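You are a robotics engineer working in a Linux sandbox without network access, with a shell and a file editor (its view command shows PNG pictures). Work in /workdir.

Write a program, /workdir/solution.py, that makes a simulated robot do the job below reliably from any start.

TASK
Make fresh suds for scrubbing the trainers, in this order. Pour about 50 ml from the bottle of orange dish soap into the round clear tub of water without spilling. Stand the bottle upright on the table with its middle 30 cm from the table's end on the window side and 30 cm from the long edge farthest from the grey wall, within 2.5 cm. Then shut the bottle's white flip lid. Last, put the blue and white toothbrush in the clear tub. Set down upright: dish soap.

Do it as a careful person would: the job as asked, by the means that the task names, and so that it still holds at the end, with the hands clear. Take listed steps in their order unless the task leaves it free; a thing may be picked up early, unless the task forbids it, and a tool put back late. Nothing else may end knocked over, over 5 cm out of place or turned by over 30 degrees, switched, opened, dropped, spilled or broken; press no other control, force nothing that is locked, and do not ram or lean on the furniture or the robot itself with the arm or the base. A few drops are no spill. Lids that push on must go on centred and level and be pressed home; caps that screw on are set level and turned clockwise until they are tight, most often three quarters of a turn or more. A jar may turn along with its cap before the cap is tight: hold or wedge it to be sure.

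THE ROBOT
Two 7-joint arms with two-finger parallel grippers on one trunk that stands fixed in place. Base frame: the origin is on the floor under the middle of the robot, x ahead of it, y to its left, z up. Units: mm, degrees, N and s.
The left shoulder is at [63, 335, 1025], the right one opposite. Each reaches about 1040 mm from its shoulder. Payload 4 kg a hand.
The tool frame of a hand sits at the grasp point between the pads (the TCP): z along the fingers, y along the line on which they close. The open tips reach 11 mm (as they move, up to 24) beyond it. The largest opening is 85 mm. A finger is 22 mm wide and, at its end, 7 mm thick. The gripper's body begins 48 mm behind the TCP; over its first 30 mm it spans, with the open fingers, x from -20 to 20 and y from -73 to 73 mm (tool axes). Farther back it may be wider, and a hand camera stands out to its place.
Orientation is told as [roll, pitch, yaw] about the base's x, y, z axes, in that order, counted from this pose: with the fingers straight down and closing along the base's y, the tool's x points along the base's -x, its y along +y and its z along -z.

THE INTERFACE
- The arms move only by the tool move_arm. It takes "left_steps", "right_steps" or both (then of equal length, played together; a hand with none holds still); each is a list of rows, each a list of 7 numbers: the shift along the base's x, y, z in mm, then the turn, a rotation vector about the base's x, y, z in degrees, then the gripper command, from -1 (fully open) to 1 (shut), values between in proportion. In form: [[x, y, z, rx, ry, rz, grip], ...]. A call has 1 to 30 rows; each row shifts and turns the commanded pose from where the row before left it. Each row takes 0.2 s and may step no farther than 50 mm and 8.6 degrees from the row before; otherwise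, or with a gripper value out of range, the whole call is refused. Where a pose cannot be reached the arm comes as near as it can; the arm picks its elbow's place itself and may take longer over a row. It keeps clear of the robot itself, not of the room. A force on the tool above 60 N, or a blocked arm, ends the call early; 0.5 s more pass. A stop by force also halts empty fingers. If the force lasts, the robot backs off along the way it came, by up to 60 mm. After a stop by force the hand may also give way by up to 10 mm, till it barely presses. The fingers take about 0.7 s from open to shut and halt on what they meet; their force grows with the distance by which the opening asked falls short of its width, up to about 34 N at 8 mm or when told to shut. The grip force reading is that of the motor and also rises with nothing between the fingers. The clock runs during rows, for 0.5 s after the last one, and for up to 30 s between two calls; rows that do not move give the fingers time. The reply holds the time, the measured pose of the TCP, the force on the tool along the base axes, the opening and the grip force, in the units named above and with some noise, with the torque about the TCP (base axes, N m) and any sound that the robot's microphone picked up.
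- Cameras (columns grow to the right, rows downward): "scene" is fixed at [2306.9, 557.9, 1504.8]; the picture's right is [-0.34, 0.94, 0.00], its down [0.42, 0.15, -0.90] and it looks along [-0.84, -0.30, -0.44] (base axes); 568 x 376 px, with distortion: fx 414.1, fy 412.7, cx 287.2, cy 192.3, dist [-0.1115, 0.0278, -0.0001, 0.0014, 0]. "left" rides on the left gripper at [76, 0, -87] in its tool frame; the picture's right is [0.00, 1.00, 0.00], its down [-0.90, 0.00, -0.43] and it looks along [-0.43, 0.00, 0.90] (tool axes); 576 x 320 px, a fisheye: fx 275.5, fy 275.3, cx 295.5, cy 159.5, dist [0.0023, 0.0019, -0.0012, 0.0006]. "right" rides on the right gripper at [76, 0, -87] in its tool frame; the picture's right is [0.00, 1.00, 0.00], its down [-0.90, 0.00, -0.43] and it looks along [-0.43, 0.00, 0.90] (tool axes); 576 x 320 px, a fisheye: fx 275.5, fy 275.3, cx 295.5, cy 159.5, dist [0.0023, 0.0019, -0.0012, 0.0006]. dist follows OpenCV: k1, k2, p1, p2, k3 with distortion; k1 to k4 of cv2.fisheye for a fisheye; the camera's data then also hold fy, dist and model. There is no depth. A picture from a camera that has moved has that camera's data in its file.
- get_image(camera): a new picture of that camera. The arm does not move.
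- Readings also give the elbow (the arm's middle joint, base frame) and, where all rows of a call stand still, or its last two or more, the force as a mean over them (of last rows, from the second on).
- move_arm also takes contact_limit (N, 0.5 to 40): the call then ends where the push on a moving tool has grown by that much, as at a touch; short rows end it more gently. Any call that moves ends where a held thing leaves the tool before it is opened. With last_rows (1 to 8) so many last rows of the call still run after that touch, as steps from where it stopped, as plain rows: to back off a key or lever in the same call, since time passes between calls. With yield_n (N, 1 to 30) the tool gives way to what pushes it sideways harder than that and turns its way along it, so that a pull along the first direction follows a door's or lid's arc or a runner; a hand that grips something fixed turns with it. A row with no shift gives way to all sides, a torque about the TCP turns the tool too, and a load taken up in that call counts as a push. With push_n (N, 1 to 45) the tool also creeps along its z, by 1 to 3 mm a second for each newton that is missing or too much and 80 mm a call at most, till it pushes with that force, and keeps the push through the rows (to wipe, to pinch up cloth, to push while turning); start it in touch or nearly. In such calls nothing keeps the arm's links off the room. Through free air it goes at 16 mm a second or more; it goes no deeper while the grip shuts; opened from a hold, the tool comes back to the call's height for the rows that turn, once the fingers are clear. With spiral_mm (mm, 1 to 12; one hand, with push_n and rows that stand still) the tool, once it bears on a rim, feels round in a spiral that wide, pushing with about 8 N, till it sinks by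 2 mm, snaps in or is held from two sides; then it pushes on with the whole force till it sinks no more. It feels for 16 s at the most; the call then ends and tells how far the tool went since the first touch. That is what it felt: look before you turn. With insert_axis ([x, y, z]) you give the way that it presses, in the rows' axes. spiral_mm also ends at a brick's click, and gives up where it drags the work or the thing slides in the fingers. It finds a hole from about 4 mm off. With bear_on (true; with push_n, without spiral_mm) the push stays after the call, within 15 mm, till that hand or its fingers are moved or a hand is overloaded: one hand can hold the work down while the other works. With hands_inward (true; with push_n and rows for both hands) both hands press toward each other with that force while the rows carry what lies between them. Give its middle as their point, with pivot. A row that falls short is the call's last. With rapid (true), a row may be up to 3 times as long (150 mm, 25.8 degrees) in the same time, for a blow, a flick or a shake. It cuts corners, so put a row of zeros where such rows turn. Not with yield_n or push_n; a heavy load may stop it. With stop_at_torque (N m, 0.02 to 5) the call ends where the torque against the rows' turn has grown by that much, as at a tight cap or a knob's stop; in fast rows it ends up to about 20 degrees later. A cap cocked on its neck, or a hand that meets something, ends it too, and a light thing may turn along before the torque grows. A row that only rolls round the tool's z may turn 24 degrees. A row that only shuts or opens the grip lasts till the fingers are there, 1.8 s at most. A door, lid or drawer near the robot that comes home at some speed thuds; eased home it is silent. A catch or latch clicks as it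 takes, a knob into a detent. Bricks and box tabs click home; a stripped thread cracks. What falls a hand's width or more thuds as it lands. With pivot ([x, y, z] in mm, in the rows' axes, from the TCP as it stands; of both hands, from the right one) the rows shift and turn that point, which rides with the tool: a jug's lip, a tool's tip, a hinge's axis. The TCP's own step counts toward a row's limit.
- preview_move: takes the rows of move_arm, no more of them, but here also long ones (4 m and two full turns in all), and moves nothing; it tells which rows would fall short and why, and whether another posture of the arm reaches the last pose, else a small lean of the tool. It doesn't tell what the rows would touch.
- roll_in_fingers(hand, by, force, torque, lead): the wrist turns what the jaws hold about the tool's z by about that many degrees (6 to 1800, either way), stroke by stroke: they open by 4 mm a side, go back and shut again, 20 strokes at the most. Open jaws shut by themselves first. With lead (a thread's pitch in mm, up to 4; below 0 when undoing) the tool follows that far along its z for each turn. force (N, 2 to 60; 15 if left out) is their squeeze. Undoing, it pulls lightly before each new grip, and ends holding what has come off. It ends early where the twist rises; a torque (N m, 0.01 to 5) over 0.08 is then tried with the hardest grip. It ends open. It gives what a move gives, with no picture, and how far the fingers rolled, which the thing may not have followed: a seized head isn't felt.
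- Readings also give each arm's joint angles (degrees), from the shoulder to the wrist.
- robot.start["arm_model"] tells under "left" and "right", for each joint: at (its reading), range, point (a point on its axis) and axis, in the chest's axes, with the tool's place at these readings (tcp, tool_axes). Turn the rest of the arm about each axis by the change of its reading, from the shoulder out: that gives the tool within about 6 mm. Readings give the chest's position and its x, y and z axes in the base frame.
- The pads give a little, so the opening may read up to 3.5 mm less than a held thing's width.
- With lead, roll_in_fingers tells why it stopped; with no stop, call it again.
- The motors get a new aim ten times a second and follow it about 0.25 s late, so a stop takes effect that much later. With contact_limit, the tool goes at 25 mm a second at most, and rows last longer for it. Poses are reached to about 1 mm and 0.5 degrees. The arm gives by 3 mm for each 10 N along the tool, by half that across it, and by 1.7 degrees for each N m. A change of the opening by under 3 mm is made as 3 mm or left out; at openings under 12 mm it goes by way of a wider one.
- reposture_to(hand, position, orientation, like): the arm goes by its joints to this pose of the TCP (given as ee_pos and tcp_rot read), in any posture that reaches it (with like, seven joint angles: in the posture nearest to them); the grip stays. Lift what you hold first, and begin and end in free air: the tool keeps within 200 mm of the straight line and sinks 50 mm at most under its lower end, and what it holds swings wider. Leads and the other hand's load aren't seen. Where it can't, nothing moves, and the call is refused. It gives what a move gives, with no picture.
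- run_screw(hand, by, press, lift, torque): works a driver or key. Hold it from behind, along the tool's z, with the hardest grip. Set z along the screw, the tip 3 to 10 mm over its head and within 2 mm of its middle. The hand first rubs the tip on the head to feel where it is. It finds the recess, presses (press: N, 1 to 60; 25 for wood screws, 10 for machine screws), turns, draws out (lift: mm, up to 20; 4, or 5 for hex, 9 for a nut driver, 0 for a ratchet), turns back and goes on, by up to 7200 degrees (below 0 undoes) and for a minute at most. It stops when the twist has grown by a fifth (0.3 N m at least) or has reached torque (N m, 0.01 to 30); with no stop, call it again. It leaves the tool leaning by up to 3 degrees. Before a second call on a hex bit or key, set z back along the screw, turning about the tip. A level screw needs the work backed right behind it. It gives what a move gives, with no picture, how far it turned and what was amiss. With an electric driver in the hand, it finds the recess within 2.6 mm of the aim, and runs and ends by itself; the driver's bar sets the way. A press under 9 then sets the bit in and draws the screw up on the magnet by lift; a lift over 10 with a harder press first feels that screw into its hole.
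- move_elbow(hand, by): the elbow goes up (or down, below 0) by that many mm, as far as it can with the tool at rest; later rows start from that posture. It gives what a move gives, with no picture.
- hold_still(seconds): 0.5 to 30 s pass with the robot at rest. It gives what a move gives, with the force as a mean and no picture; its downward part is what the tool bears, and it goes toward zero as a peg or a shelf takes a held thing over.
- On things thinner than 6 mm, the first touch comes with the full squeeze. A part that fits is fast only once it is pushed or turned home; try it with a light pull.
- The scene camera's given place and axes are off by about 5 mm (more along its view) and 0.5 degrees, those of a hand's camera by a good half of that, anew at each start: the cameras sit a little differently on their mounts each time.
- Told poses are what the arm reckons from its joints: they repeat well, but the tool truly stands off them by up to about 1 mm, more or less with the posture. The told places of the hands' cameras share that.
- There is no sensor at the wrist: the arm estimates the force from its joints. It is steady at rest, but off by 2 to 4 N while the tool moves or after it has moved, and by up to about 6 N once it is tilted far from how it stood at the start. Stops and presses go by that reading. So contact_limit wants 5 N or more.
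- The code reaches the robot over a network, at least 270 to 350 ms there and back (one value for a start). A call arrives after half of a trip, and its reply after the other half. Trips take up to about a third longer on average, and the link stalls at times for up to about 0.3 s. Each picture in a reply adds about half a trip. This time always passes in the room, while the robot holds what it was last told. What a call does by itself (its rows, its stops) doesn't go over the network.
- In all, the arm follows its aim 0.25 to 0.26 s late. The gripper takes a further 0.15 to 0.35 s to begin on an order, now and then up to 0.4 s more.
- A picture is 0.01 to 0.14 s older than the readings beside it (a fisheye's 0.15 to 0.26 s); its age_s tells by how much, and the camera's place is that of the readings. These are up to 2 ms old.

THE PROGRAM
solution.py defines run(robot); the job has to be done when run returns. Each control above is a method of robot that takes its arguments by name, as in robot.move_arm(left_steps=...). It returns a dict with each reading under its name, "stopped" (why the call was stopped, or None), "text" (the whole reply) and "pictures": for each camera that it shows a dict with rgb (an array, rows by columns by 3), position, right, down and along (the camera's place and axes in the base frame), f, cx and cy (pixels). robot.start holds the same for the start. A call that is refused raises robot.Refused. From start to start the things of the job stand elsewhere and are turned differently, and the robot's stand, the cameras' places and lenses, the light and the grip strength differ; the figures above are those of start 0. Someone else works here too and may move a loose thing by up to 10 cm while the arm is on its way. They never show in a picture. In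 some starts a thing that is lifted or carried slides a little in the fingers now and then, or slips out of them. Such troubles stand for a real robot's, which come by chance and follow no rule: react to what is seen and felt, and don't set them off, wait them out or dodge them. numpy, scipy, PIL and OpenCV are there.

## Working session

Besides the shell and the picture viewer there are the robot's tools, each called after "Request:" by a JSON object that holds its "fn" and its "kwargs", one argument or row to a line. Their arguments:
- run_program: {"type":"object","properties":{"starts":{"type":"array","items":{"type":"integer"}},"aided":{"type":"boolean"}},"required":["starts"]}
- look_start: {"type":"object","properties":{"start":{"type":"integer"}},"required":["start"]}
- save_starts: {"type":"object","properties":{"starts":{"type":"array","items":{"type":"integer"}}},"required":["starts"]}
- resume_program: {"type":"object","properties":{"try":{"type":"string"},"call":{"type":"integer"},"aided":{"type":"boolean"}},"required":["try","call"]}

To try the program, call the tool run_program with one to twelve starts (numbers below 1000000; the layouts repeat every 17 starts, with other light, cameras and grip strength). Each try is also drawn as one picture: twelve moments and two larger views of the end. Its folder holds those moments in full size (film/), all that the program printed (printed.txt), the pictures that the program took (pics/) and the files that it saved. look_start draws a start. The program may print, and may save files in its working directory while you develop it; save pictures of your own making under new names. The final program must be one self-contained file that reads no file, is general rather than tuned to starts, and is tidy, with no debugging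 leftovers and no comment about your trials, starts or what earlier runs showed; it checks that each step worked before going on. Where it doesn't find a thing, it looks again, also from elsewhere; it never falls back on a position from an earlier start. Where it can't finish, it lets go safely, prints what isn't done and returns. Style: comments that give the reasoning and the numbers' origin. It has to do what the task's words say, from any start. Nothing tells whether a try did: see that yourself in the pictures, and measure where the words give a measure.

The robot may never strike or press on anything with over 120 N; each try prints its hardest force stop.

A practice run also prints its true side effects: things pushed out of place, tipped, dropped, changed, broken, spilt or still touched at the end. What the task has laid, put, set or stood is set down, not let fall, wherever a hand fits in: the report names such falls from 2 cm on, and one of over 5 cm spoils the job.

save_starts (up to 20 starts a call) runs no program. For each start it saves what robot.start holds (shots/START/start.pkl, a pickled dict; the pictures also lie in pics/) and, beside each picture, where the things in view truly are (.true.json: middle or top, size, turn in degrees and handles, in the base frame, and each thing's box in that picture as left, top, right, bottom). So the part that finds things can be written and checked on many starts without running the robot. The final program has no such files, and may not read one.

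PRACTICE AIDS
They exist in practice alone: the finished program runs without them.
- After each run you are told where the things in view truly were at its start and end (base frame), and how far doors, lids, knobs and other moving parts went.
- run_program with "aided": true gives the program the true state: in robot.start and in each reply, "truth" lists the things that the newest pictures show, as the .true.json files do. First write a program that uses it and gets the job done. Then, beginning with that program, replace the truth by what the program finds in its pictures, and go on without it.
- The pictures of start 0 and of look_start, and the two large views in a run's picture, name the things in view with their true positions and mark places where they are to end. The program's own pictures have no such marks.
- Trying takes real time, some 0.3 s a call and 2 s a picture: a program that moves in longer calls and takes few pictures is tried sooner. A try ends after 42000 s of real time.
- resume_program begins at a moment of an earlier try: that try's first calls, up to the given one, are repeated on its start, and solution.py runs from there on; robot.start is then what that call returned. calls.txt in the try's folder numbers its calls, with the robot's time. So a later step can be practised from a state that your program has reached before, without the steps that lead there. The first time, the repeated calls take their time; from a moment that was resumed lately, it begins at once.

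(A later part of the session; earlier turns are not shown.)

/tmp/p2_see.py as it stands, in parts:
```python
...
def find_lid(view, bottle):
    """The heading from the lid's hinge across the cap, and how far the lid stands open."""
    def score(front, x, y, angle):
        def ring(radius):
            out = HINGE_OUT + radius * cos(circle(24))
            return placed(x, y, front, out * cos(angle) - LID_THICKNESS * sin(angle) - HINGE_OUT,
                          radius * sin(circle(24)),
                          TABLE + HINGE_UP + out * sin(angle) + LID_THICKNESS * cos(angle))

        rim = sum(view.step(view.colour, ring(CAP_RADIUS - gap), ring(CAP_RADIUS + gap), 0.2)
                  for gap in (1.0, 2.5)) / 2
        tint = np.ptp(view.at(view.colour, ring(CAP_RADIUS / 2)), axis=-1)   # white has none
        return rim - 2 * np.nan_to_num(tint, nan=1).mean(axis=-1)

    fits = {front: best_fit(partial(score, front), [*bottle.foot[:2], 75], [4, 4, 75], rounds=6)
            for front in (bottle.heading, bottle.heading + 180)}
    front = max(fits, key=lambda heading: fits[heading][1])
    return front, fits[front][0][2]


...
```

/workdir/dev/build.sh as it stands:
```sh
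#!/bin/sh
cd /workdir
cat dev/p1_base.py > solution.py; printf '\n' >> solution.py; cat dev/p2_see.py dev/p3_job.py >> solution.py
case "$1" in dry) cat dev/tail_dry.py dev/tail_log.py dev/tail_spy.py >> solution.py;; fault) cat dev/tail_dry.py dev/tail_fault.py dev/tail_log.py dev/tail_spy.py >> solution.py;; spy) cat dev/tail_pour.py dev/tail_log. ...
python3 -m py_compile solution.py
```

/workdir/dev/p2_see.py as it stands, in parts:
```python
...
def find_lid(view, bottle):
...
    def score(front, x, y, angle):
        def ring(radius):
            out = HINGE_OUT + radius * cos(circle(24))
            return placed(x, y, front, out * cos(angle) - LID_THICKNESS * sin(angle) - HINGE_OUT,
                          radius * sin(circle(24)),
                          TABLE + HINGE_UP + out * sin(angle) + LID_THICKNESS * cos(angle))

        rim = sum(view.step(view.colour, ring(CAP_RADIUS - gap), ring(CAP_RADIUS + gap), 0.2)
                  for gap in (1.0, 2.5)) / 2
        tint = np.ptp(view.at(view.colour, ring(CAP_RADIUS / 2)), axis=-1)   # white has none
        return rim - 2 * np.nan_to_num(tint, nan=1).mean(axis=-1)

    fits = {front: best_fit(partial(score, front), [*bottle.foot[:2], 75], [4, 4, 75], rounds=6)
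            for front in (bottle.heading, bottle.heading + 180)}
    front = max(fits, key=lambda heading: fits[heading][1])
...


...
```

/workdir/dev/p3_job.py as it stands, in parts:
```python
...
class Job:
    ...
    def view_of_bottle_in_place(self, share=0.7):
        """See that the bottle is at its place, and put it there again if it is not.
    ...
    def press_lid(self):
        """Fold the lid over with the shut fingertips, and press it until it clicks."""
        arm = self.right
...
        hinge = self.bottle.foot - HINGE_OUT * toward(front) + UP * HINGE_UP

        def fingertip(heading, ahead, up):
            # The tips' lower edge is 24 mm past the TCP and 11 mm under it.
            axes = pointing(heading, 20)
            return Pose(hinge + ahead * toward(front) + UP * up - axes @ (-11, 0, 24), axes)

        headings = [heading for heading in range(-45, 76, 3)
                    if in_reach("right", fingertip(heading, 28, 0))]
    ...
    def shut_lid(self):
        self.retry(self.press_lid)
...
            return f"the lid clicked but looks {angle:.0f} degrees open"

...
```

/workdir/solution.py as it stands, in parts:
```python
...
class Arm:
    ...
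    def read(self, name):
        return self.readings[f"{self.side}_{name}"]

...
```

```bash
cd /workdir; sed -n 1,345p dev/p3_job.py
```

```text
# ------------------------------------------------------------------ plans

# Where the cameras look down on the table from, first choice first. From 500 mm up
# one picture takes in a hand's half of the job, and the hand is over everything.
LOOKOUTS = {
    "right": [looking((x, y, 1270), (x, y, TABLE), toward(0))
              for x, y in ((680, -250), (620, -80), (560, -380))],
    "left": [looking((x, y, 1230), (x + 60, aim, TABLE), toward(0))
             for x, y, aim in ((560, 280, 280), (560, 420, 380), (620, 190, 220))]}
# The squares of the table that are searched, each as its middle and half its side.
# Together they cover what the hands can reach.
RIGHT_PART, LEFT_PART = ((700, -80), 300), ((690, 280), 280)
STRAY = 140.0   # a thing once found is sought this far round: it may have been moved 100 mm

# The bottle is carried with its foot 50 mm over the sprayer. The hands meet on the
# robot's midline, where both can lie level and face each other.
CARRY = SPRAYER_TOP + 50
MEETING, MEETING_HEADING = above((480, 0), CARRY), 95.0
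# The level is read a little higher, where the right camera has the pale wall behind it.
SHOW, SHOW_HEADING = above((640, 130), CARRY + 60), -15.0
GRIP_DIP = 10.0      # the fingers point this far down, which lifts the wrist over the pots
FETCH_HEIGHT = 150.0  # and the hand's underside clears their 85 mm
POUR_HEIGHT = 100.0  # about the middle of the soap in the lying bottle
HANDS_APART = 48.0   # two hands on the bottle: a finger's width, and as much again to spare
SLIDE = 20.0         # a slide that is borne; it leaves the fetching hand 30 mm to the shoulder
MOVED = 24.0         # three times what the two cameras differ by on a thing that stands still
SPOUT_OVER_TABLE = 175.0   # the pouring hand reaches 73 mm lower, and clears tray and brushes

# How a hand has the bottle: the TCP's height over its foot and depth past its axis,
# and the angles by which the fingers are turned from its long axis and from level.
Hold = namedtuple("Hold", "height deep askew dip")


def width_across(askew):
    return 2 * math.hypot(BOTTLE_SHORT * cos(askew), BOTTLE_LONG * sin(askew))


def fresh_hold(height, askew=0.0):
    """The bottle's near end stays 38 mm from the TCP, 10 mm short of the palm."""
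    return Hold(height, 38 - width_across(90 - askew) / 2, askew, GRIP_DIP)


def holding(foot, heading, hold):
    """The hand's pose on an upright bottle whose long axis has that heading."""
    heading += hold.askew
    return Pose(foot + UP * hold.height + hold.deep * toward(heading), pointing(heading, hold.dip))


def facing_away(heading):
    """Of the two headings of a long axis, that which leads away from the right arm."""
    return wrap(heading - 30, 180) + 30


def bottle_lookouts(bottle):
    """Seen from above and 45 degrees askew, the oval shows its heading and the lid its side."""
    headings = sorted(range(0, 91, 15),
                      key=lambda heading: abs(abs(wrap(heading - bottle.heading, 180)) - 45))
    poses = [looking(bottle.foot - 200 * toward(heading) + UP * 400, bottle.foot + UP * 110)
             for heading in headings]
    # The wrist keeps its radius from the midline, out of the left arm's way.
    return [pose for pose in poses
            if in_reach("right", pose) and backed(pose, WRIST).at[1] < -55][:3]


def plan_fetch(bottle, posts):
    """The hold nearest to end-on in which the right arm can lift the bottle.

    At 60 degrees askew the bottle is 78 mm wide, and only just fits the jaws.
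    """
    heading = facing_away(bottle.heading)
    for askew in sorted(range(-60, 61, 2), key=abs):
        hold = fresh_hold(FETCH_HEIGHT, askew)
        pose = holding(bottle.foot, heading, hold)
        if (in_reach("right", pose, loaded=True) and in_reach("right", backed(pose, 85))
                and clearance(hand_balls("right", pose), posts) > 0):
            return heading, hold
    raise Trouble("the bottle stands where the right hand can't take it")


def tipped(tub, heading, hold, tilt):
    """The left hand's pose with the bottle tipped to its right, over the bottle's broad side.

    So the pads lie over and under the bottle and fix its tilt, the open lid is
    beside the stream, and the spout is over the tub's middle when the soap runs.
    """
    upright = holding(above(tub, SPOUT_OVER_TABLE - hold.height), heading, hold)
    return Pose(upright.at + (SPOUT - hold.height + 5) * toward(heading + 90),
                rotation(toward(heading), tilt) @ upright.axes)


def plan_pour(tub, hold, posts):
    """The left hand's heading for the pour; at -30 degrees its joints are mid-range."""
    for heading in (-30, -15, -45, 0, 15):
        pose = tipped(tub, heading, hold, 95)
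        if (all(in_reach("left", stage, loaded=True) for stage in (pose, shifted(pose, UP * 220)))
                and clearance(hand_balls("left", pose), posts) > 25):
            return heading
    raise Trouble("the tub stands where the left hand can't pour into it")


def plan_pulse(level, amount):
    """The onset, the tilt beyond it and the rows to stay there, for an amount of soap.

    About 5 degrees beyond the onset, half a degree of error changes the flow by
    only a twentieth. The two rows there and back pour as much as 1.3 at rest.
    """
    ramps = 1.3
    rows = max(round(amount / (FLOW * math.sqrt(5) * ROW_TIME) - ramps), 0)
    beyond = (amount / ((rows + ramps) * ROW_TIME * FLOW)) ** 2
    sinking = ONSET_PER_MM * amount / ML_PER_MM / 2   # the onset grows as the soap runs out
    return ONSET_EMPTY - ONSET_PER_MM * level, min(beyond + sinking, 8.4), rows


def along_path(poses, count=6):
    return [between(first, second, share) for first, second in zip(poses, poses[1:])
            for share in np.linspace(0, 1, count)]


def twist(pose):
    """How far the hanging left hand is rolled from its last joint's mid-range."""
    outward = backed(pose, WRIST).at - SHOULDERS["left"]
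    return wrap(heading_of(pose.axes[:, 0]) - heading_of(outward))


BrushPlan = namedtuple("BrushPlan", "pick carry put")

# The toothbrush is longer than the tub is wide. It goes in head first, to 6 mm short
# of the floor's far edge, and lies on the rim; each end is let go 4 mm over its rest.
BRUSH_TIP_IN = np.array([6 - TUB_FLOOR, 12.0])               # outward, up
BRUSH_ON_RIM = np.array([TUB_RIM, TUB_HEIGHT + BRUSH_RADIUS + 4])
BRUSH_SLOPE = heading_of(BRUSH_ON_RIM - BRUSH_TIP_IN)


def brush_moves(brush, tub, from_tip, flip, lean, tail, roll):
    """The left hand's poses for one way of taking the toothbrush and laying it in.

    The fingers lean along the brush at the pick. In the tub its tail points along
    a heading, and it is rolled about its length.
    """
    ahead = toward(brush.heading)
    axes = tool_axes(flip * (ahead * cos(lean) + UP * sin(lean)),
                     ahead * sin(lean) - UP * cos(lean))
    # The nearly shut tips reach 23.5 mm past the TCP; their lower corner stays 2 mm up.
    tips = above(brush.tip - from_tip * ahead, 2 + 11 * abs(sin(lean)))
    pick = Pose(tips - 23.5 * axes[:, 2], axes)
    down = -toward(tail) * cos(BRUSH_SLOPE) - UP * sin(BRUSH_SLOPE)
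    sloped = tool_axes(down, unit(UP - down * down[2])) @ tool_axes(ahead, UP).T
    laid = rotation(down, roll) @ sloped
    tip = tub + BRUSH_TIP_IN[0] * toward(tail) + BRUSH_TIP_IN[1] * UP
    put = Pose(tip + laid @ (pick.at - brush.tip), laid @ axes)
    # Its tip passes 30 mm over the rim; much higher, the hanging hand is out of reach.
    lift = UP * (TUB_HEIGHT + 30)
    return BrushPlan(pick, [shifted(pick, lift), shifted(put, lift - UP * BRUSH_TIP_IN[1])], put)


def plan_brush(brush, tub, posts, laces):
    """The simplest way to move the toothbrush that keeps clear of the sprayer and the tub.

    laces tells, for each place on the handle, how much lace the fingers would meet.
    The tail is to point left or toward the robot. Under 60 degrees it comes near the
    tray, and the yellow tub crowds the rest.
    """
    def effort(way):
        from_tip, _, lean, tail, roll = way
        return (400 * laces[from_tip] + 0.15 * abs(from_tip - 105)   # it balances at 105
                + abs(lean) + 0.7 * abs(roll) + 0.1 * abs(tail - 135) + 1.5 * max(60 - tail, 0))

    ways = itertools.product(laces, (1, -1), (0, 12, -12, 24, -24), range(30, 211, 15),
                             (0, 15, -15, 30, -30))
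    length = brush.tip - np.outer(np.linspace(0, BRUSH_LENGTH, 9), toward(brush.heading))
    best, least = None, math.inf
    for way in sorted(ways, key=effort):
        if effort(way) >= least:
            break
        plan = pick, carry, put = brush_moves(brush, tub, *way)
        # The last joint has 175 degrees either way, and must not be led the wrong way round.
        if (max(abs(twist(pick)), abs(twist(put))) > 135 or abs(twist(put) - twist(pick)) > 160
                or not in_reach("left", put)):
            continue
        carried = along_path([pick, *carry, put])
        empty = (along_path([shifted(pick, UP * SPRAYER_TOP), backed(pick, 90), pick], 4)
                 + along_path([put, backed(put, 70), LOOKOUTS["left"][0]]))
        if not all(in_reach("left", pose) for pose in carried + empty):
            continue
        in_hand = (length - pick.at) @ pick.axes
        spots = np.vstack([pose.at + in_hand @ pose.axes.T for pose in carried])
        brush_gap = clearance(np.c_[spots, np.full(len(spots), BRUSH_RADIUS)], posts)
        hand_gap = min(clearance(hand_balls("left", pose), posts) for pose in carried + empty)
        # The balls stand for wide open fingers; at the pick they are 25 mm narrower a side.
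        tub_gap = 25 + clearance(hand_balls("left", pick), [(*tub[:2], TUB_RIM, TUB_HEIGHT)])
        tight = max(40 - hand_gap, 0) + max(20 - brush_gap, 0) + max(20 - tub_gap, 0)
        cost = effort(way) + 3 * tight
        if min(hand_gap, tub_gap) > 5 and cost < least:
            best, least = plan, cost
    if best is None:
        raise Trouble("the toothbrush lies where the left hand can't take it")
    return best


# ------------------------------------------------------------------ the job

class Job:
    """The steps, and what is known between them."""

    def __init__(self, robot):
        readings = dict(robot.start)
        self.left, self.right = Arm(robot, "left", readings), Arm(robot, "right", readings)
        self.goal = self.tub = self.bottle = None
        self.posts = []
        self.holds = {}   # for the arms that have the bottle

    def search(self, arm, what, finder, lookouts):
        """Look from one pose after another until a thing is found."""
        for pose in lookouts:
            if gap_between(arm.pose, pose) > 3:
                arm.move(pose)
            found = finder(arm.look())
            if found is not None:
                return found
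        raise Trouble(f"{what} could not be seen")

    def retry(self, step, times=3):
        """Take a step that begins by looking, and again if it goes wrong."""
        for left in reversed(range(times)):
            try:
                return step()
            except Trouble as trouble:
                if not left or self.holds:
                    raise
                print(f"Once more: {trouble}.")

    # --- Looking round

    def survey(self):
        left, right = self.left, self.right
        for arm in (right, left):
            arm.camera_forward()
        self.goal = self.search(right, "the table's corner", find_goal, LOOKOUTS["right"])
        self.bottle = self.search(right, "the bottle", lambda view: find_bottle(view, *RIGHT_PART),
                                  LOOKOUTS["right"])
        self.tub = self.search(left, "the tub", lambda view: find_tub(view, *LEFT_PART),
                               LOOKOUTS["left"])
        # A sprayer that shows from none of the lookouts is not in the hands' way.
        for poses in zip(LOOKOUTS["right"], LOOKOUTS["left"]):
            views = [self.search(arm, "the table", lambda view: view, [pose])
                     for arm, pose in zip((right, left), poses)]
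            self.posts = find_sprayer(views, self.goal[0] - FROM_EDGES) or []
            if self.posts:
                break
        # Level hands want the wrists turned over, which keeps them off their limits.
        left.reposture(self.left_waiting(), like=[0, 30, 0, 110, 90, -75, -40])
        right.reposture(Pose(above((700, -200), 410), pointing(30, GRIP_DIP)),
                        like=[0, 50, 0, 100, 0, -60, 0])

    @staticmethod
    def left_waiting():
        return Pose(MEETING + (0, 200, 130), pointing(-70, GRIP_DIP))

    def look_at_bottle(self):
        """Find the standing bottle near where it was, and return the view of it."""
        for _ in range(3):
            foot, lookouts = self.bottle.foot, bottle_lookouts(self.bottle)

            def finder(view):
                bottle = find_bottle(view, foot, STRAY)
                return bottle and (bottle, view)

            self.bottle, view = self.search(self.right, "the standing bottle", finder, lookouts)
            if apart(self.bottle.foot, foot) < 30:   # else it is off the picture's middle
                break
        return view

    # --- Handling the bottle

    def has_bottle(self, arm):
        return 2 * BOTTLE_SHORT - 6 < arm.read("width") < 2 * BOTTLE_LONG - 2

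    def let_go(self, arm):
        """Open, and draw the fingers back until they are clear of the bottle."""
        arm.grip(OPEN)
        self.holds.pop(arm, None)
        arm.move(backed(arm.pose, 100), speed=100)

    def fetch_bottle(self):
        """Take the bottle in the right hand and lift it over the other things."""
        arm = self.right
        self.look_at_bottle()
        foot = self.bottle.foot
        heading, hold = plan_fetch(self.bottle, self.posts)
        grasp = holding(foot, heading, hold)
        arm.move(shifted(backed(grasp, 90), UP * 10))
        # A last look from here tells whether it is still there, and is truer sideways.
        seen = find_bottle(arm.look(), foot, 30)
        sideways = grasp.axes[:, 1]
        if seen is None or apart(seen.foot, foot) > 30 or abs((seen.foot - foot) @ sideways) > 12:
            arm.move(shifted(arm.pose, UP * 130))
            raise Trouble("the bottle is no longer where it was")
        foot = foot + sideways * ((seen.foot - foot) @ sideways)
        grasp = holding(foot, heading, hold)
        try:
            arm.move(backed(grasp, 70), grasp, speed=70)
            width = arm.grip(SHUT)
            if not self.has_bottle(arm):
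                raise Trouble(f"the fingers closed to {width:.0f} mm, not on the bottle")
            arm.move(shifted(grasp, UP * 100), speed=120)
            slide = find_slide(arm.look(), self.bottle._replace(foot=foot + UP * 100))
            if slide is None or slide > SLIDE:
                raise Trouble("the lifted bottle does not sit in the fingers as it was taken")
        except Trouble:
            if self.has_bottle(arm):   # it is stood again, not let fall
                self.touch_down(arm, arm.pose.at[2] - grasp.at[2] + 10)
            self.let_go(arm)
            raise
        # The jaws turn a skew bottle part of the way to end-on; its width tells how far.
        angles = np.linspace(0, hold.askew, 31)
        askew = min(angles, key=lambda angle: abs(width_across(angle) - arm.read("width")))
        self.holds[arm] = hold._replace(height=hold.height + slide, askew=askew)
        high = Pose(above(grasp.at, CARRY + hold.height + slide),
                    pointing(min(heading + hold.askew, 60), GRIP_DIP))
        arm.move(high)

    def pass_bottle(self, giver, taker, height):
        """Pass the bottle from hand to hand; the giver lets go only once the taker has it."""
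        headings = {self.right: MEETING_HEADING, self.left: MEETING_HEADING - 180}
        giver.move(holding(MEETING, headings[giver], self.holds[giver]))
        hold = fresh_hold(height)
        grasp = holding(MEETING, headings[taker], hold)
        if not self.has_bottle(giver):
            raise Trouble(f"the bottle is no longer in the {giver.side} hand")
        try:
            taker.move(backed(grasp, 95))
            taker.move(grasp, speed=80)
            taker.grip(SHUT)
            if not self.has_bottle(taker):
                raise Trouble(f"the {taker.side} hand did not get hold of the bottle")
        except Trouble:
            self.let_go(taker)
            raise
        self.holds[taker] = hold
        self.let_go(giver)

    def pass_to_right(self, height):
        self.right.move(Pose(MEETING + (20, -200, 150), pointing(80, GRIP_DIP)))
        self.pass_bottle(self.left, self.right, height)
```

```bash
cd /workdir; sed -n 346,660p dev/p3_job.py
```

```text
    def grip_lower(self):
        """The right hand holds the bottle from below while the left takes it anew."""
        self.pass_to_right(POUR_HEIGHT - HANDS_APART)
        self.pass_bottle(self.right, self.left, POUR_HEIGHT)

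    def take_bottle_back(self):
        """The right hand takes it over the left one, or under it if it has slid far down."""
        height = self.holds[self.left].height
        over, under = max(height + HANDS_APART, FETCH_HEIGHT), height - HANDS_APART
        self.pass_to_right(over if over < FETCH_HEIGHT + SLIDE else under)
        self.left.move(self.left_waiting())

    def touch_down(self, arm, depth):
        """Lower the bottle until the table bears it.

        The felt force wavers by 4 N in motion, so 6 N is the least to go by, and a
        touch is believed only if it is felt twice at one height.
        """
        lowest, last = arm.pose.at[2] - depth, math.inf
        for _ in range(5):
            if not arm.feel(-UP * max(arm.pose.at[2] - lowest, 8), 6):
                break
            if abs(arm.pose.at[2] - last) < 4:
                return
            last = arm.pose.at[2]
        raise Trouble("the table was not felt under the bottle")

    def set_down(self, arm, place):
        """Stand the bottle, with the hand turned as far inward as the loaded arm allows."""
        hold = self.holds[arm]
        for heading in np.linspace(45 if arm is self.right else -45, 0, 16):
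            pose = holding(place, heading - hold.askew, hold)
            if all(in_reach(arm.side, shifted(pose, UP * up), loaded=True) for up in (0, CARRY)):
                break
        # The last 45 mm are felt out, as the bottle may have slid down in the fingers.
        arm.move(shifted(pose, UP * CARRY), shifted(pose, UP * 45))
        self.touch_down(arm, 70)
        self.let_go(arm)
        self.bottle = self.bottle._replace(foot=place, heading=heading - hold.askew)

    # --- Pouring

    def read_level(self, expected, settle):
        """Show the bottle to the right camera; read its level and how it sits in the hand.

        From just under the surface's height, the level is a sharp line. It is known
        beforehand to about 6 mm; a reading twice as far off is of some other edge.
        """
        left, right, hold = self.left, self.right, self.holds[self.left]
        sight = 230 * toward(SHOW_HEADING + 90)
        eye = SHOW - sight + UP * (expected - 25)
        lookouts = [looking(eye + UP * up, eye + sight + UP * (up - 60)) for up in (0, -15, -30)]
        moves = [(left, holding(SHOW, SHOW_HEADING, hold)), (right, lookouts[0])]
        # Whichever hand is in the middle makes room first.
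        for arm, pose in moves if left.pose.at[1] < SHOW[1] else moves[::-1]:
            if gap_between(arm.pose, pose) > 3:
                arm.move(pose)
        left.wait(settle)

        def finder(view):
            found = find_held_bottle(view, SHOW, SHOW_HEADING)
            return found if found and abs(found[2] - expected) < 12 else None

        foot, lean, level = self.search(right, "the soap's level", finder, lookouts)
        grip = rotation(toward(SHOW_HEADING + 90), -lean) @ (left.pose.at - foot)
        self.holds[left] = Hold(grip[2], grip @ toward(SHOW_HEADING), 0.0, hold.dip - lean)
        return level

    def measure(self, expected, settle=1):
        """The level, once two readings agree; each puts a slid bottle right for the next."""
        level = self.read_level(expected, settle)
        for _ in range(4):
            last, level = level, self.read_level(level, settle=1)
            if abs(level - last) < 1:
                return level
        raise Trouble("the soap's level does not read the same twice")

    def tub_in(self, view):
        return find_tub(view, self.tub, STRAY)

    def watch_tub(self):
        """Where the right camera sees the tub now. It looks from over the sprayer."""
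        lookouts = [looking(self.tub - 300 * toward(side) + UP * 450, self.tub + UP * 130)
                    for side in (65, 45, 80)]
        return self.search(self.right, "the tub", self.tub_in, lookouts)

    def pour_once(self, level, amount):
        """Take the bottle to the tub, pour about that much and right it again."""
        left, hold = self.left, self.holds[self.left]
        for _ in range(4):
            heading = plan_pour(self.tub, hold, self.posts)
            tip = partial(tipped, self.tub, heading, hold)
            upright = shifted(tip(0), UP * (CARRY + hold.height - SPOUT_OVER_TABLE))
            halfway = shifted(tip(45), UP * 90)
            left.move(upright)
            try:
                left.move(halfway, tip(70), spin=25)   # nothing runs before 85
                # The tub is looked for at the last moment, in case it has been moved.
                aimed_at, self.tub = self.tub, self.watch_tub()
                if apart(self.tub, aimed_at) < MOVED:
                    return self.pulse(tip, *plan_pulse(level, amount))
            finally:
                left.move(halfway, upright, spin=25)
        raise Trouble("the tub does not stay in one place")

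    def pulse(self, tip, onset, beyond, rows):
        """Tip the bottle past the onset and back in one call, out of the network's reach."""
        arm = self.left
        arm.move(tip(onset - 5), spin=12)
        arm.wait(1.5)   # the thick soap creeps up to the neck
        tilts = [onset] + [onset + beyond] * (rows + 1) + [onset, onset - 7, onset - 14]
        axes = [arm.pose.axes] + [tip(tilt).axes for tilt in tilts]
        stopped = arm.play([np.r_[0, 0, 0, turn_between(*pair)] for pair in zip(axes, axes[1:])])
        if stopped:
            raise Trouble(f"the pour was cut short ({stopped})")
        arm.wait(1.5)   # the last drops fall while the spout is over the tub

    def pour_soap(self):
        self.survey()
        self.retry(self.fetch_bottle, 5)
        self.pass_bottle(self.right, self.left, POUR_HEIGHT)
        full = level = self.measure(self.bottle.level)
        poured = reckoned = 0.0
        for _ in range(5):
            if self.holds[self.left].height > FETCH_HEIGHT:   # it has slid halfway to the shoulder
                self.grip_lower()
                level = self.measure(level)
            # Soap can be added but not taken back, and a timed pour is good only to a half
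            # either way. So each is kept so small that 1.7 times as much is still a tenth
            # over the dose at most.
            missing = DOSE - poured
            aim = min(missing, (missing + 0.1 * DOSE) / 1.7)
            # The pours so far tell how this soap runs, within that half; the formula
            # counts as 20 ml of them, so that one odd pour doesn't mislead.
            amount = aim * min((reckoned + 20) / (poured + 20), 1.5)
            self.pour_once(level, amount)
            # The film has to run off the wall before the level is read.
            level = self.measure(level - aim / ML_PER_MM, settle=6)
            poured, reckoned = (full - level) * ML_PER_MM, reckoned + amount
            if poured > DOSE - 4:   # the level reads to about 2 ml; twice that is near enough
                break
        print(f"The level has sunk by {full - level:.1f} mm: {poured:.0f} ml are poured.")
        if abs(poured - DOSE) > 0.2 * DOSE:
            return f"{poured:.0f} ml were poured instead of {DOSE:.0f}"

    # --- Standing the bottle and shutting it

    def view_of_bottle_in_place(self, share=0.7):
        """See that the bottle is at its place, and put it there again if it is not.

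        It may be off by a share of the tolerance; the rest is kept for the error in
        seeing the table's corner.
        """
        for _ in range(3):
            view = self.look_at_bottle()
            if apart(self.bottle.foot, self.goal) < share * PLACE_TOLERANCE:
                return view
            self.retry(self.fetch_bottle)
            self.set_down(self.right, self.goal)
        raise Trouble("the bottle does not stay at its place")

    def stand_bottle(self):
        self.take_bottle_back()
        self.set_down(self.right, self.goal)
        self.view_of_bottle_in_place(share=0.5)   # shutting the lid may nudge it yet

    def press_lid(self):
        """Fold the lid over with the shut fingertips, and press it until it clicks."""
        arm = self.right
        front, angle = find_lid(self.view_of_bottle_in_place(), self.bottle)
        hinge = self.bottle.foot - HINGE_OUT * toward(front) + UP * HINGE_UP

        def fingertip(heading, ahead, up):
            # The tips' lower edge is 24 mm past the TCP and 11 mm under it.
            axes = pointing(heading, 20)
            return Pose(hinge + ahead * toward(front) + UP * up - axes @ (-11, 0, 24), axes)

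        headings = [heading for heading in range(-45, 76, 3)
                    if in_reach("right", fingertip(heading, 28, 0))]
        tip = partial(fingertip, min(headings, key=lambda heading: abs(wrap(heading - front))))
        # The tips start 36 mm behind the lid and meet it 28 mm from its hinge. They end
        # over its far half, 10 mm past the bottle's axis and well within its foot.
        start = tip(28 * cos(angle) - 36 * sin(angle), 28 * sin(angle) + 36 * cos(angle))
        arm.grip(SHUT)
        try:
            arm.move(backed(start, 40), start, speed=120)
            arm.heard = ""
            arm.move(tip(-14, 28), tip(28, 24), speed=30)
            for force in (15, 25, 35, 40):   # no harder than its catch needs
                arm.feel(-UP * 22, force, step=1.5)
                if "click" in arm.heard:
                    return
                if arm.pose.at[2] < tip(28, 0).at[2]:
                    break
            raise Trouble("the lid did not click")
        finally:
            clear = tip(28, 55)
            arm.move(clear, speed=40)
            arm.move(backed(clear, 90))
            arm.grip(OPEN)

    def shut_lid(self):
        self.retry(self.press_lid)
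        _, angle = find_lid(self.view_of_bottle_in_place(), self.bottle)
        if angle > 45:
            return f"the lid clicked but looks {angle:.0f} degrees open"

    # --- The toothbrush

    def brush_in_tub(self, view):
        """Whether the toothbrush is seen leaning on the rim, its neck over the tub's floor."""
        height = BRUSH_TIP_IN[1] - 4 + BRUSH_BLUE * sin(BRUSH_SLOPE)
        brush = find_brush(view, self.tub, 130, height, BRUSH_SLOPE)
        if brush is None:
            return False
        neck = brush.tip - TUB_FLOOR * toward(brush.heading)
        return apart(neck, self.tub) < 0.7 * TUB_FLOOR

    def move_brush(self):
        arm = self.left

        def finder(view):
            brush = find_brush(view, *LEFT_PART)
            return brush and (brush, view)

        self.tub = self.search(arm, "the tub", self.tub_in, LOOKOUTS["left"])
        if self.brush_in_tub(arm.look()):   # it may have slipped in on the go before
            return
        brush, view = self.search(arm, "the toothbrush", finder, LOOKOUTS["left"])
        laces = {from_tip: lace_beside(view, brush, from_tip) for from_tip in range(95, 156, 15)}
        pick, carry, put = plan_brush(brush, self.tub, self.posts, laces)
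        try:
            arm.jaws = jaws_for(36)   # 11 mm to spare each side, and little room for a lace
            arm.move(shifted(pick, UP * SPRAYER_TOP), backed(pick, 90))
            # A last look from here tells whether it is still there, and is truer sideways.
            seen = find_brush(arm.look(), pick.at, 30)
            if (seen is None or apart(seen.tip, brush.tip) > 20
                    or abs(wrap(seen.heading - brush.heading)) > 8):
                raise Trouble("the toothbrush is no longer where it was")
            across = toward(seen.heading + 90)
            pick = shifted(pick, across * ((seen.tip - pick.at) @ across))
            arm.move(backed(pick, 15), speed=120)
            arm.move(pick, speed=40)
            width = arm.grip(SHUT)
            if not BRUSH_RADIUS < width < 2.5 * BRUSH_RADIUS:
                raise Trouble(f"the fingers closed to {width:.0f} mm, not on the toothbrush")
            arm.move(*carry, speed=120, spin=30)
            # A tub that can't be made out now is hidden by the hand, and so still under it.
            tub = self.tub_in(self.right.look())
            if tub is not None and apart(tub, self.tub) > MOVED:
                raise Trouble("the tub is no longer where it was")
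            arm.move(put, speed=50)
            arm.grip(jaws_for(26))
            arm.move(backed(put, 70), speed=80)
        except Trouble:
            if arm.jaws == SHUT and arm.read("width") > BRUSH_RADIUS:
                arm.move(carry[0], pick, speed=60)   # it is laid back, not let fall
            arm.grip(jaws_for(36))
            arm.move(Pose(above(arm.pose.at, SPRAYER_TOP + 25), arm.pose.axes), speed=120)
            raise
        finally:
            arm.move(LOOKOUTS["left"][0])
            arm.grip(OPEN)
        self.search(arm, "the toothbrush in the tub", lambda view: self.brush_in_tub(view) or None,
                    LOOKOUTS["left"][:2])

    def put_brush(self):
        self.left.reposture(LOOKOUTS["left"][0], like=[20, 10, 20, 95, 0, 55, 0])
        self.watch_tub()   # the right hand takes its post before the left one sets out
        self.retry(self.move_brush, 4)
        self.view_of_bottle_in_place()   # it must not have been moved meanwhile
        self.right.move(shifted(self.right.pose, (-50, 0, 130)))

    # --- Giving up

    def free_hands(self):
        """Stand the bottle if a hand still has it, so that nothing is let fall."""
        for arm in list(self.holds):
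            if not self.has_bottle(arm):
                arm.grip(OPEN)
                del self.holds[arm]
        if self.left in self.holds:
            try:
                self.take_bottle_back()
            except Trouble:   # the cloth is bare between the tub and the table's left edge
                self.set_down(self.left, self.tub + (0, 150, 0))
        if self.right in self.holds:
            self.set_down(self.right, self.goal)


def run(robot):
    job = Job(robot)
    steps = [("pouring the soap", job.pour_soap),
             ("standing the bottle", job.stand_bottle),
             ("shutting the lid", job.shut_lid),
             ("putting the toothbrush in the tub", job.put_brush)]
    for done, (name, step) in enumerate(steps):
        try:
            flaw = step()
        except Trouble as trouble:
            print(f"Stopped: {trouble}.")
            print("Not done: " + "; ".join(name for name, _ in steps[done:]) + ".")
            try:
                job.free_hands()
            except Trouble as further:
                print(f"The bottle could not be set down: {further}.")
            return
        print(f"Not as asked: {name}: {flaw}." if flaw else f"Done: {name}.")
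```

```bash
cd /workdir; python3 - <<'E'
import re
p='dev/p2_see.py'; s=open(p).read()
old='''    """The heading from the lid's hinge across the cap, and how far the lid stands open."""
'''
new='''    """The heading from the lid's hinge across the cap, how far it stands open, and the fit."""
'''
assert old in s; s=s.replace(old,new)
old='''    return front, fits[front][0][2]
'''
new='''    (_, _, angle), fit = fits[front]
    return front, angle, fit
'''
assert old in s; s=s.replace(old,new)
open(p,'w').write(s)
p='dev/p3_job.py'; s=open(p).read()
old='''        front, angle = find_lid(self.view_of_bottle_in_place(), self.bottle)
'''
new='''        front, angle, _ = find_lid(self.view_of_bottle_in_place(), self.bottle)
'''
assert old in s; s=s.replace(old,new)
old='''        _, angle = find_lid(self.view_of_bottle_in_place(), self.bottle)
        if angle > 45:
'''
new='''        _, angle, fit = find_lid(self.view_of_bottle_in_place(), self.bottle)
        # A raised lid is plain to see; a shut one merges with its cap and may fit nowhere.
        if angle > 45 and fit > 0.35:
'''
assert old in s; s=s.replace(old,new)
open(p,'w').write(s)
E
grep -n "find_lid" dev/tail_*.py; sh dev/build.sh; awk 'length>100' solution.py; wc -l solution.py; tail -25 solution.py; python3 -m pyflakes solution.py 2>&1 | head; cp solution.py dev/final_v3.py; cat dev/t16.py; cat dev/shows.py; ls runs | tail -20
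```

```text
dev/tail_log.py:13:for _n in('find_goal','find_bottle','find_lid','find_tub','find_sprayer','find_brush','find_held_bottle','find_slide','plan_fetch','plan_pour','plan_pulse','plan_brush'): _wrapf(_n)
1281 solution.py
                self.take_bottle_back()
            except Trouble:   # the cloth is bare between the tub and the table's left edge
                self.set_down(self.left, self.tub + (0, 150, 0))
        if self.right in self.holds:
            self.set_down(self.right, self.goal)


def run(robot):
    job = Job(robot)
    steps = [("pouring the soap", job.pour_soap),
             ("standing the bottle", job.stand_bottle),
             ("shutting the lid", job.shut_lid),
             ("putting the toothbrush in the tub", job.put_brush)]
    for done, (name, step) in enumerate(steps):
        try:
            flaw = step()
        except Trouble as trouble:
            print(f"Stopped: {trouble}.")
            print("Not done: " + "; ".join(name for name, _ in steps[done:]) + ".")
            try:
                job.free_hands()
            except Trouble as further:
                print(f"The bottle could not be set down: {further}.")
            return
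        print(f"Not as asked: {name}: {flaw}." if flaw else f"Done: {name}.")
python3.13: No module named pyflakes
exec(open('dev/shows.py').read())
from multiprocessing import Pool
import pickle
_bf=best_fit; FITS=[]
def best_fit(*a,**k):
    r=_bf(*a,**k); FITS.append(round(r[1],2)); return r
def direct(v):
    s=.25; A=np.arange(-70,70,s); H=np.arange(165,-95,-s)
    w=np.nan_to_num(rect(v,v.amber,(-70,70),(-95,165),s)); th=0.5*(np.percentile(w,88)+0.03)
    n,lab,st,_=cv2.connectedComponentsWithStats((w>th).astype(np.uint8)); m=lab==1+st[1:,4].argmax()
    rows=np.where(m.sum(1)>20)[0]; r=np.arange(rows[0]+30,rows[-1]-100)
    right=np.array([A[np.where(m[i])[0][-1]] for i in r]); k,b=np.polyfit(H[r],right,1)
    ez=v.eye[2]-SHOW[2]; D=apart(v.eye,SHOW)
    bot=H[rows[-1]]; cols=np.where(abs(A-(b+k*bot-41))<8)[0]; bot=np.mean([H[np.where(m[:,c])[0][-1]] for c in cols])
    top=H[rows[0]]; cols=np.where(abs(A-(b+k*top-9))<4)[0]; top=np.median([H[np.where(m[:,c])[0][0]] for c in cols])
    zb=ez+(bot-ez)*(D-25.5)/D; zt=ez+(top-ez)*(D-np.sign(top-ez)*16)/D
    return np.degrees(np.arctan(k)),(zt-zb)*np.hypot(1,k)+SOAP_FLOOR
def f(x):
    n,k,p=x; v=View(p); t=time.process_time(); r=find_held_bottle(v,SHOW,SHOW_HEADING); t=time.process_time()-t
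    return n,k,r,FITS[-1],direct(v),t,v.eye[2]
if __name__=='__main__':
    R=Pool(4).map(f,ALL); pickle.dump(R,open('dev/held.pkl','wb'))
    d=np.array([(r[2][2]-r[4][1],r[2][1]-r[4][0]) for r in R if r[2]]); print('none',sum(r[2] is None for r in R),'level diff',d[:,0].mean(),d[:,0].std(),'lean diff',d[:,1].mean(),d[:,1].std(),'fit',min(r[3] for r in R),'cpu',np.mean([r[5] for r in R]))
    for r in R:
        if r[2] and abs(r[2][2]-r[4][1]-d[:,0].mean())>1: print(r[0],r[1],'fit %.1f direct %.1f low %.0f lean %.1f %.1f'%(r[2][2],r[4][1],SHOW[2]-r[2][0][2],r[2][1],r[4][0]))
    by={}
    for r in R: by.setdefault(r[0],[]).append(r)
    print('dry repeat',[round(v[1][2][2]-v[0][2][2],1) for n,v in by.items() if n[:3] in('014','017') and len(v)>1])
    for n,v in by.items():
        if n[:3] in('015','018','019','020','021'): print(n,' '.join('%.1f'%r[2][2] for r in v),'| ml %.0f (direct %.0f)'%((v[0][2][2]-v[-1][2][2])*ML_PER_MM,(v[0][4][1]-v[-1][4][1])*ML_PER_MM),'low',[round(SHOW[2]-r[2][0][2]) for r in v])
exec(open('dev/env.py').read())
from PIL import Image
import os
def pic(f):
    d=json.load(open(f)); d['rgb']=np.array(Image.open(f[:-5]+'.png').convert('RGB')); return d
def shows(d):
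    return [pic(f) for f in sorted(glob.glob(d+'/pics/*_right.json')) for p in [json.load(open(f))] if abs(p['along'][2])<0.35 and apart(p['position'],SHOW-230*toward(SHOW_HEADING+90))<10]
ALL=[(os.path.basename(d).replace('_start','/'),k,p) for d in sorted(glob.glob('runs/01[4-9]*')+glob.glob('runs/02*')) for k,p in enumerate(shows(d))]
def rect(v,img,a=(-60,60),h=(-55,145),s=1.0):
    A,H=np.meshgrid(np.arange(a[0],a[1],s),np.arange(h[1],h[0],-s))
    return v.at(img,placed(*SHOW[:2],SHOW_HEADING,A,0,SHOW[2]+H))
024_start14
024_start2
024_start3
024_start31
024_start5
024_start8
024_start9
025_start5
026_start200
026_start201
026_start202
026_start203
026_start204
026_start205
026_start206
026_start207
026_start208
026_start209
026_start210
026_start212
```

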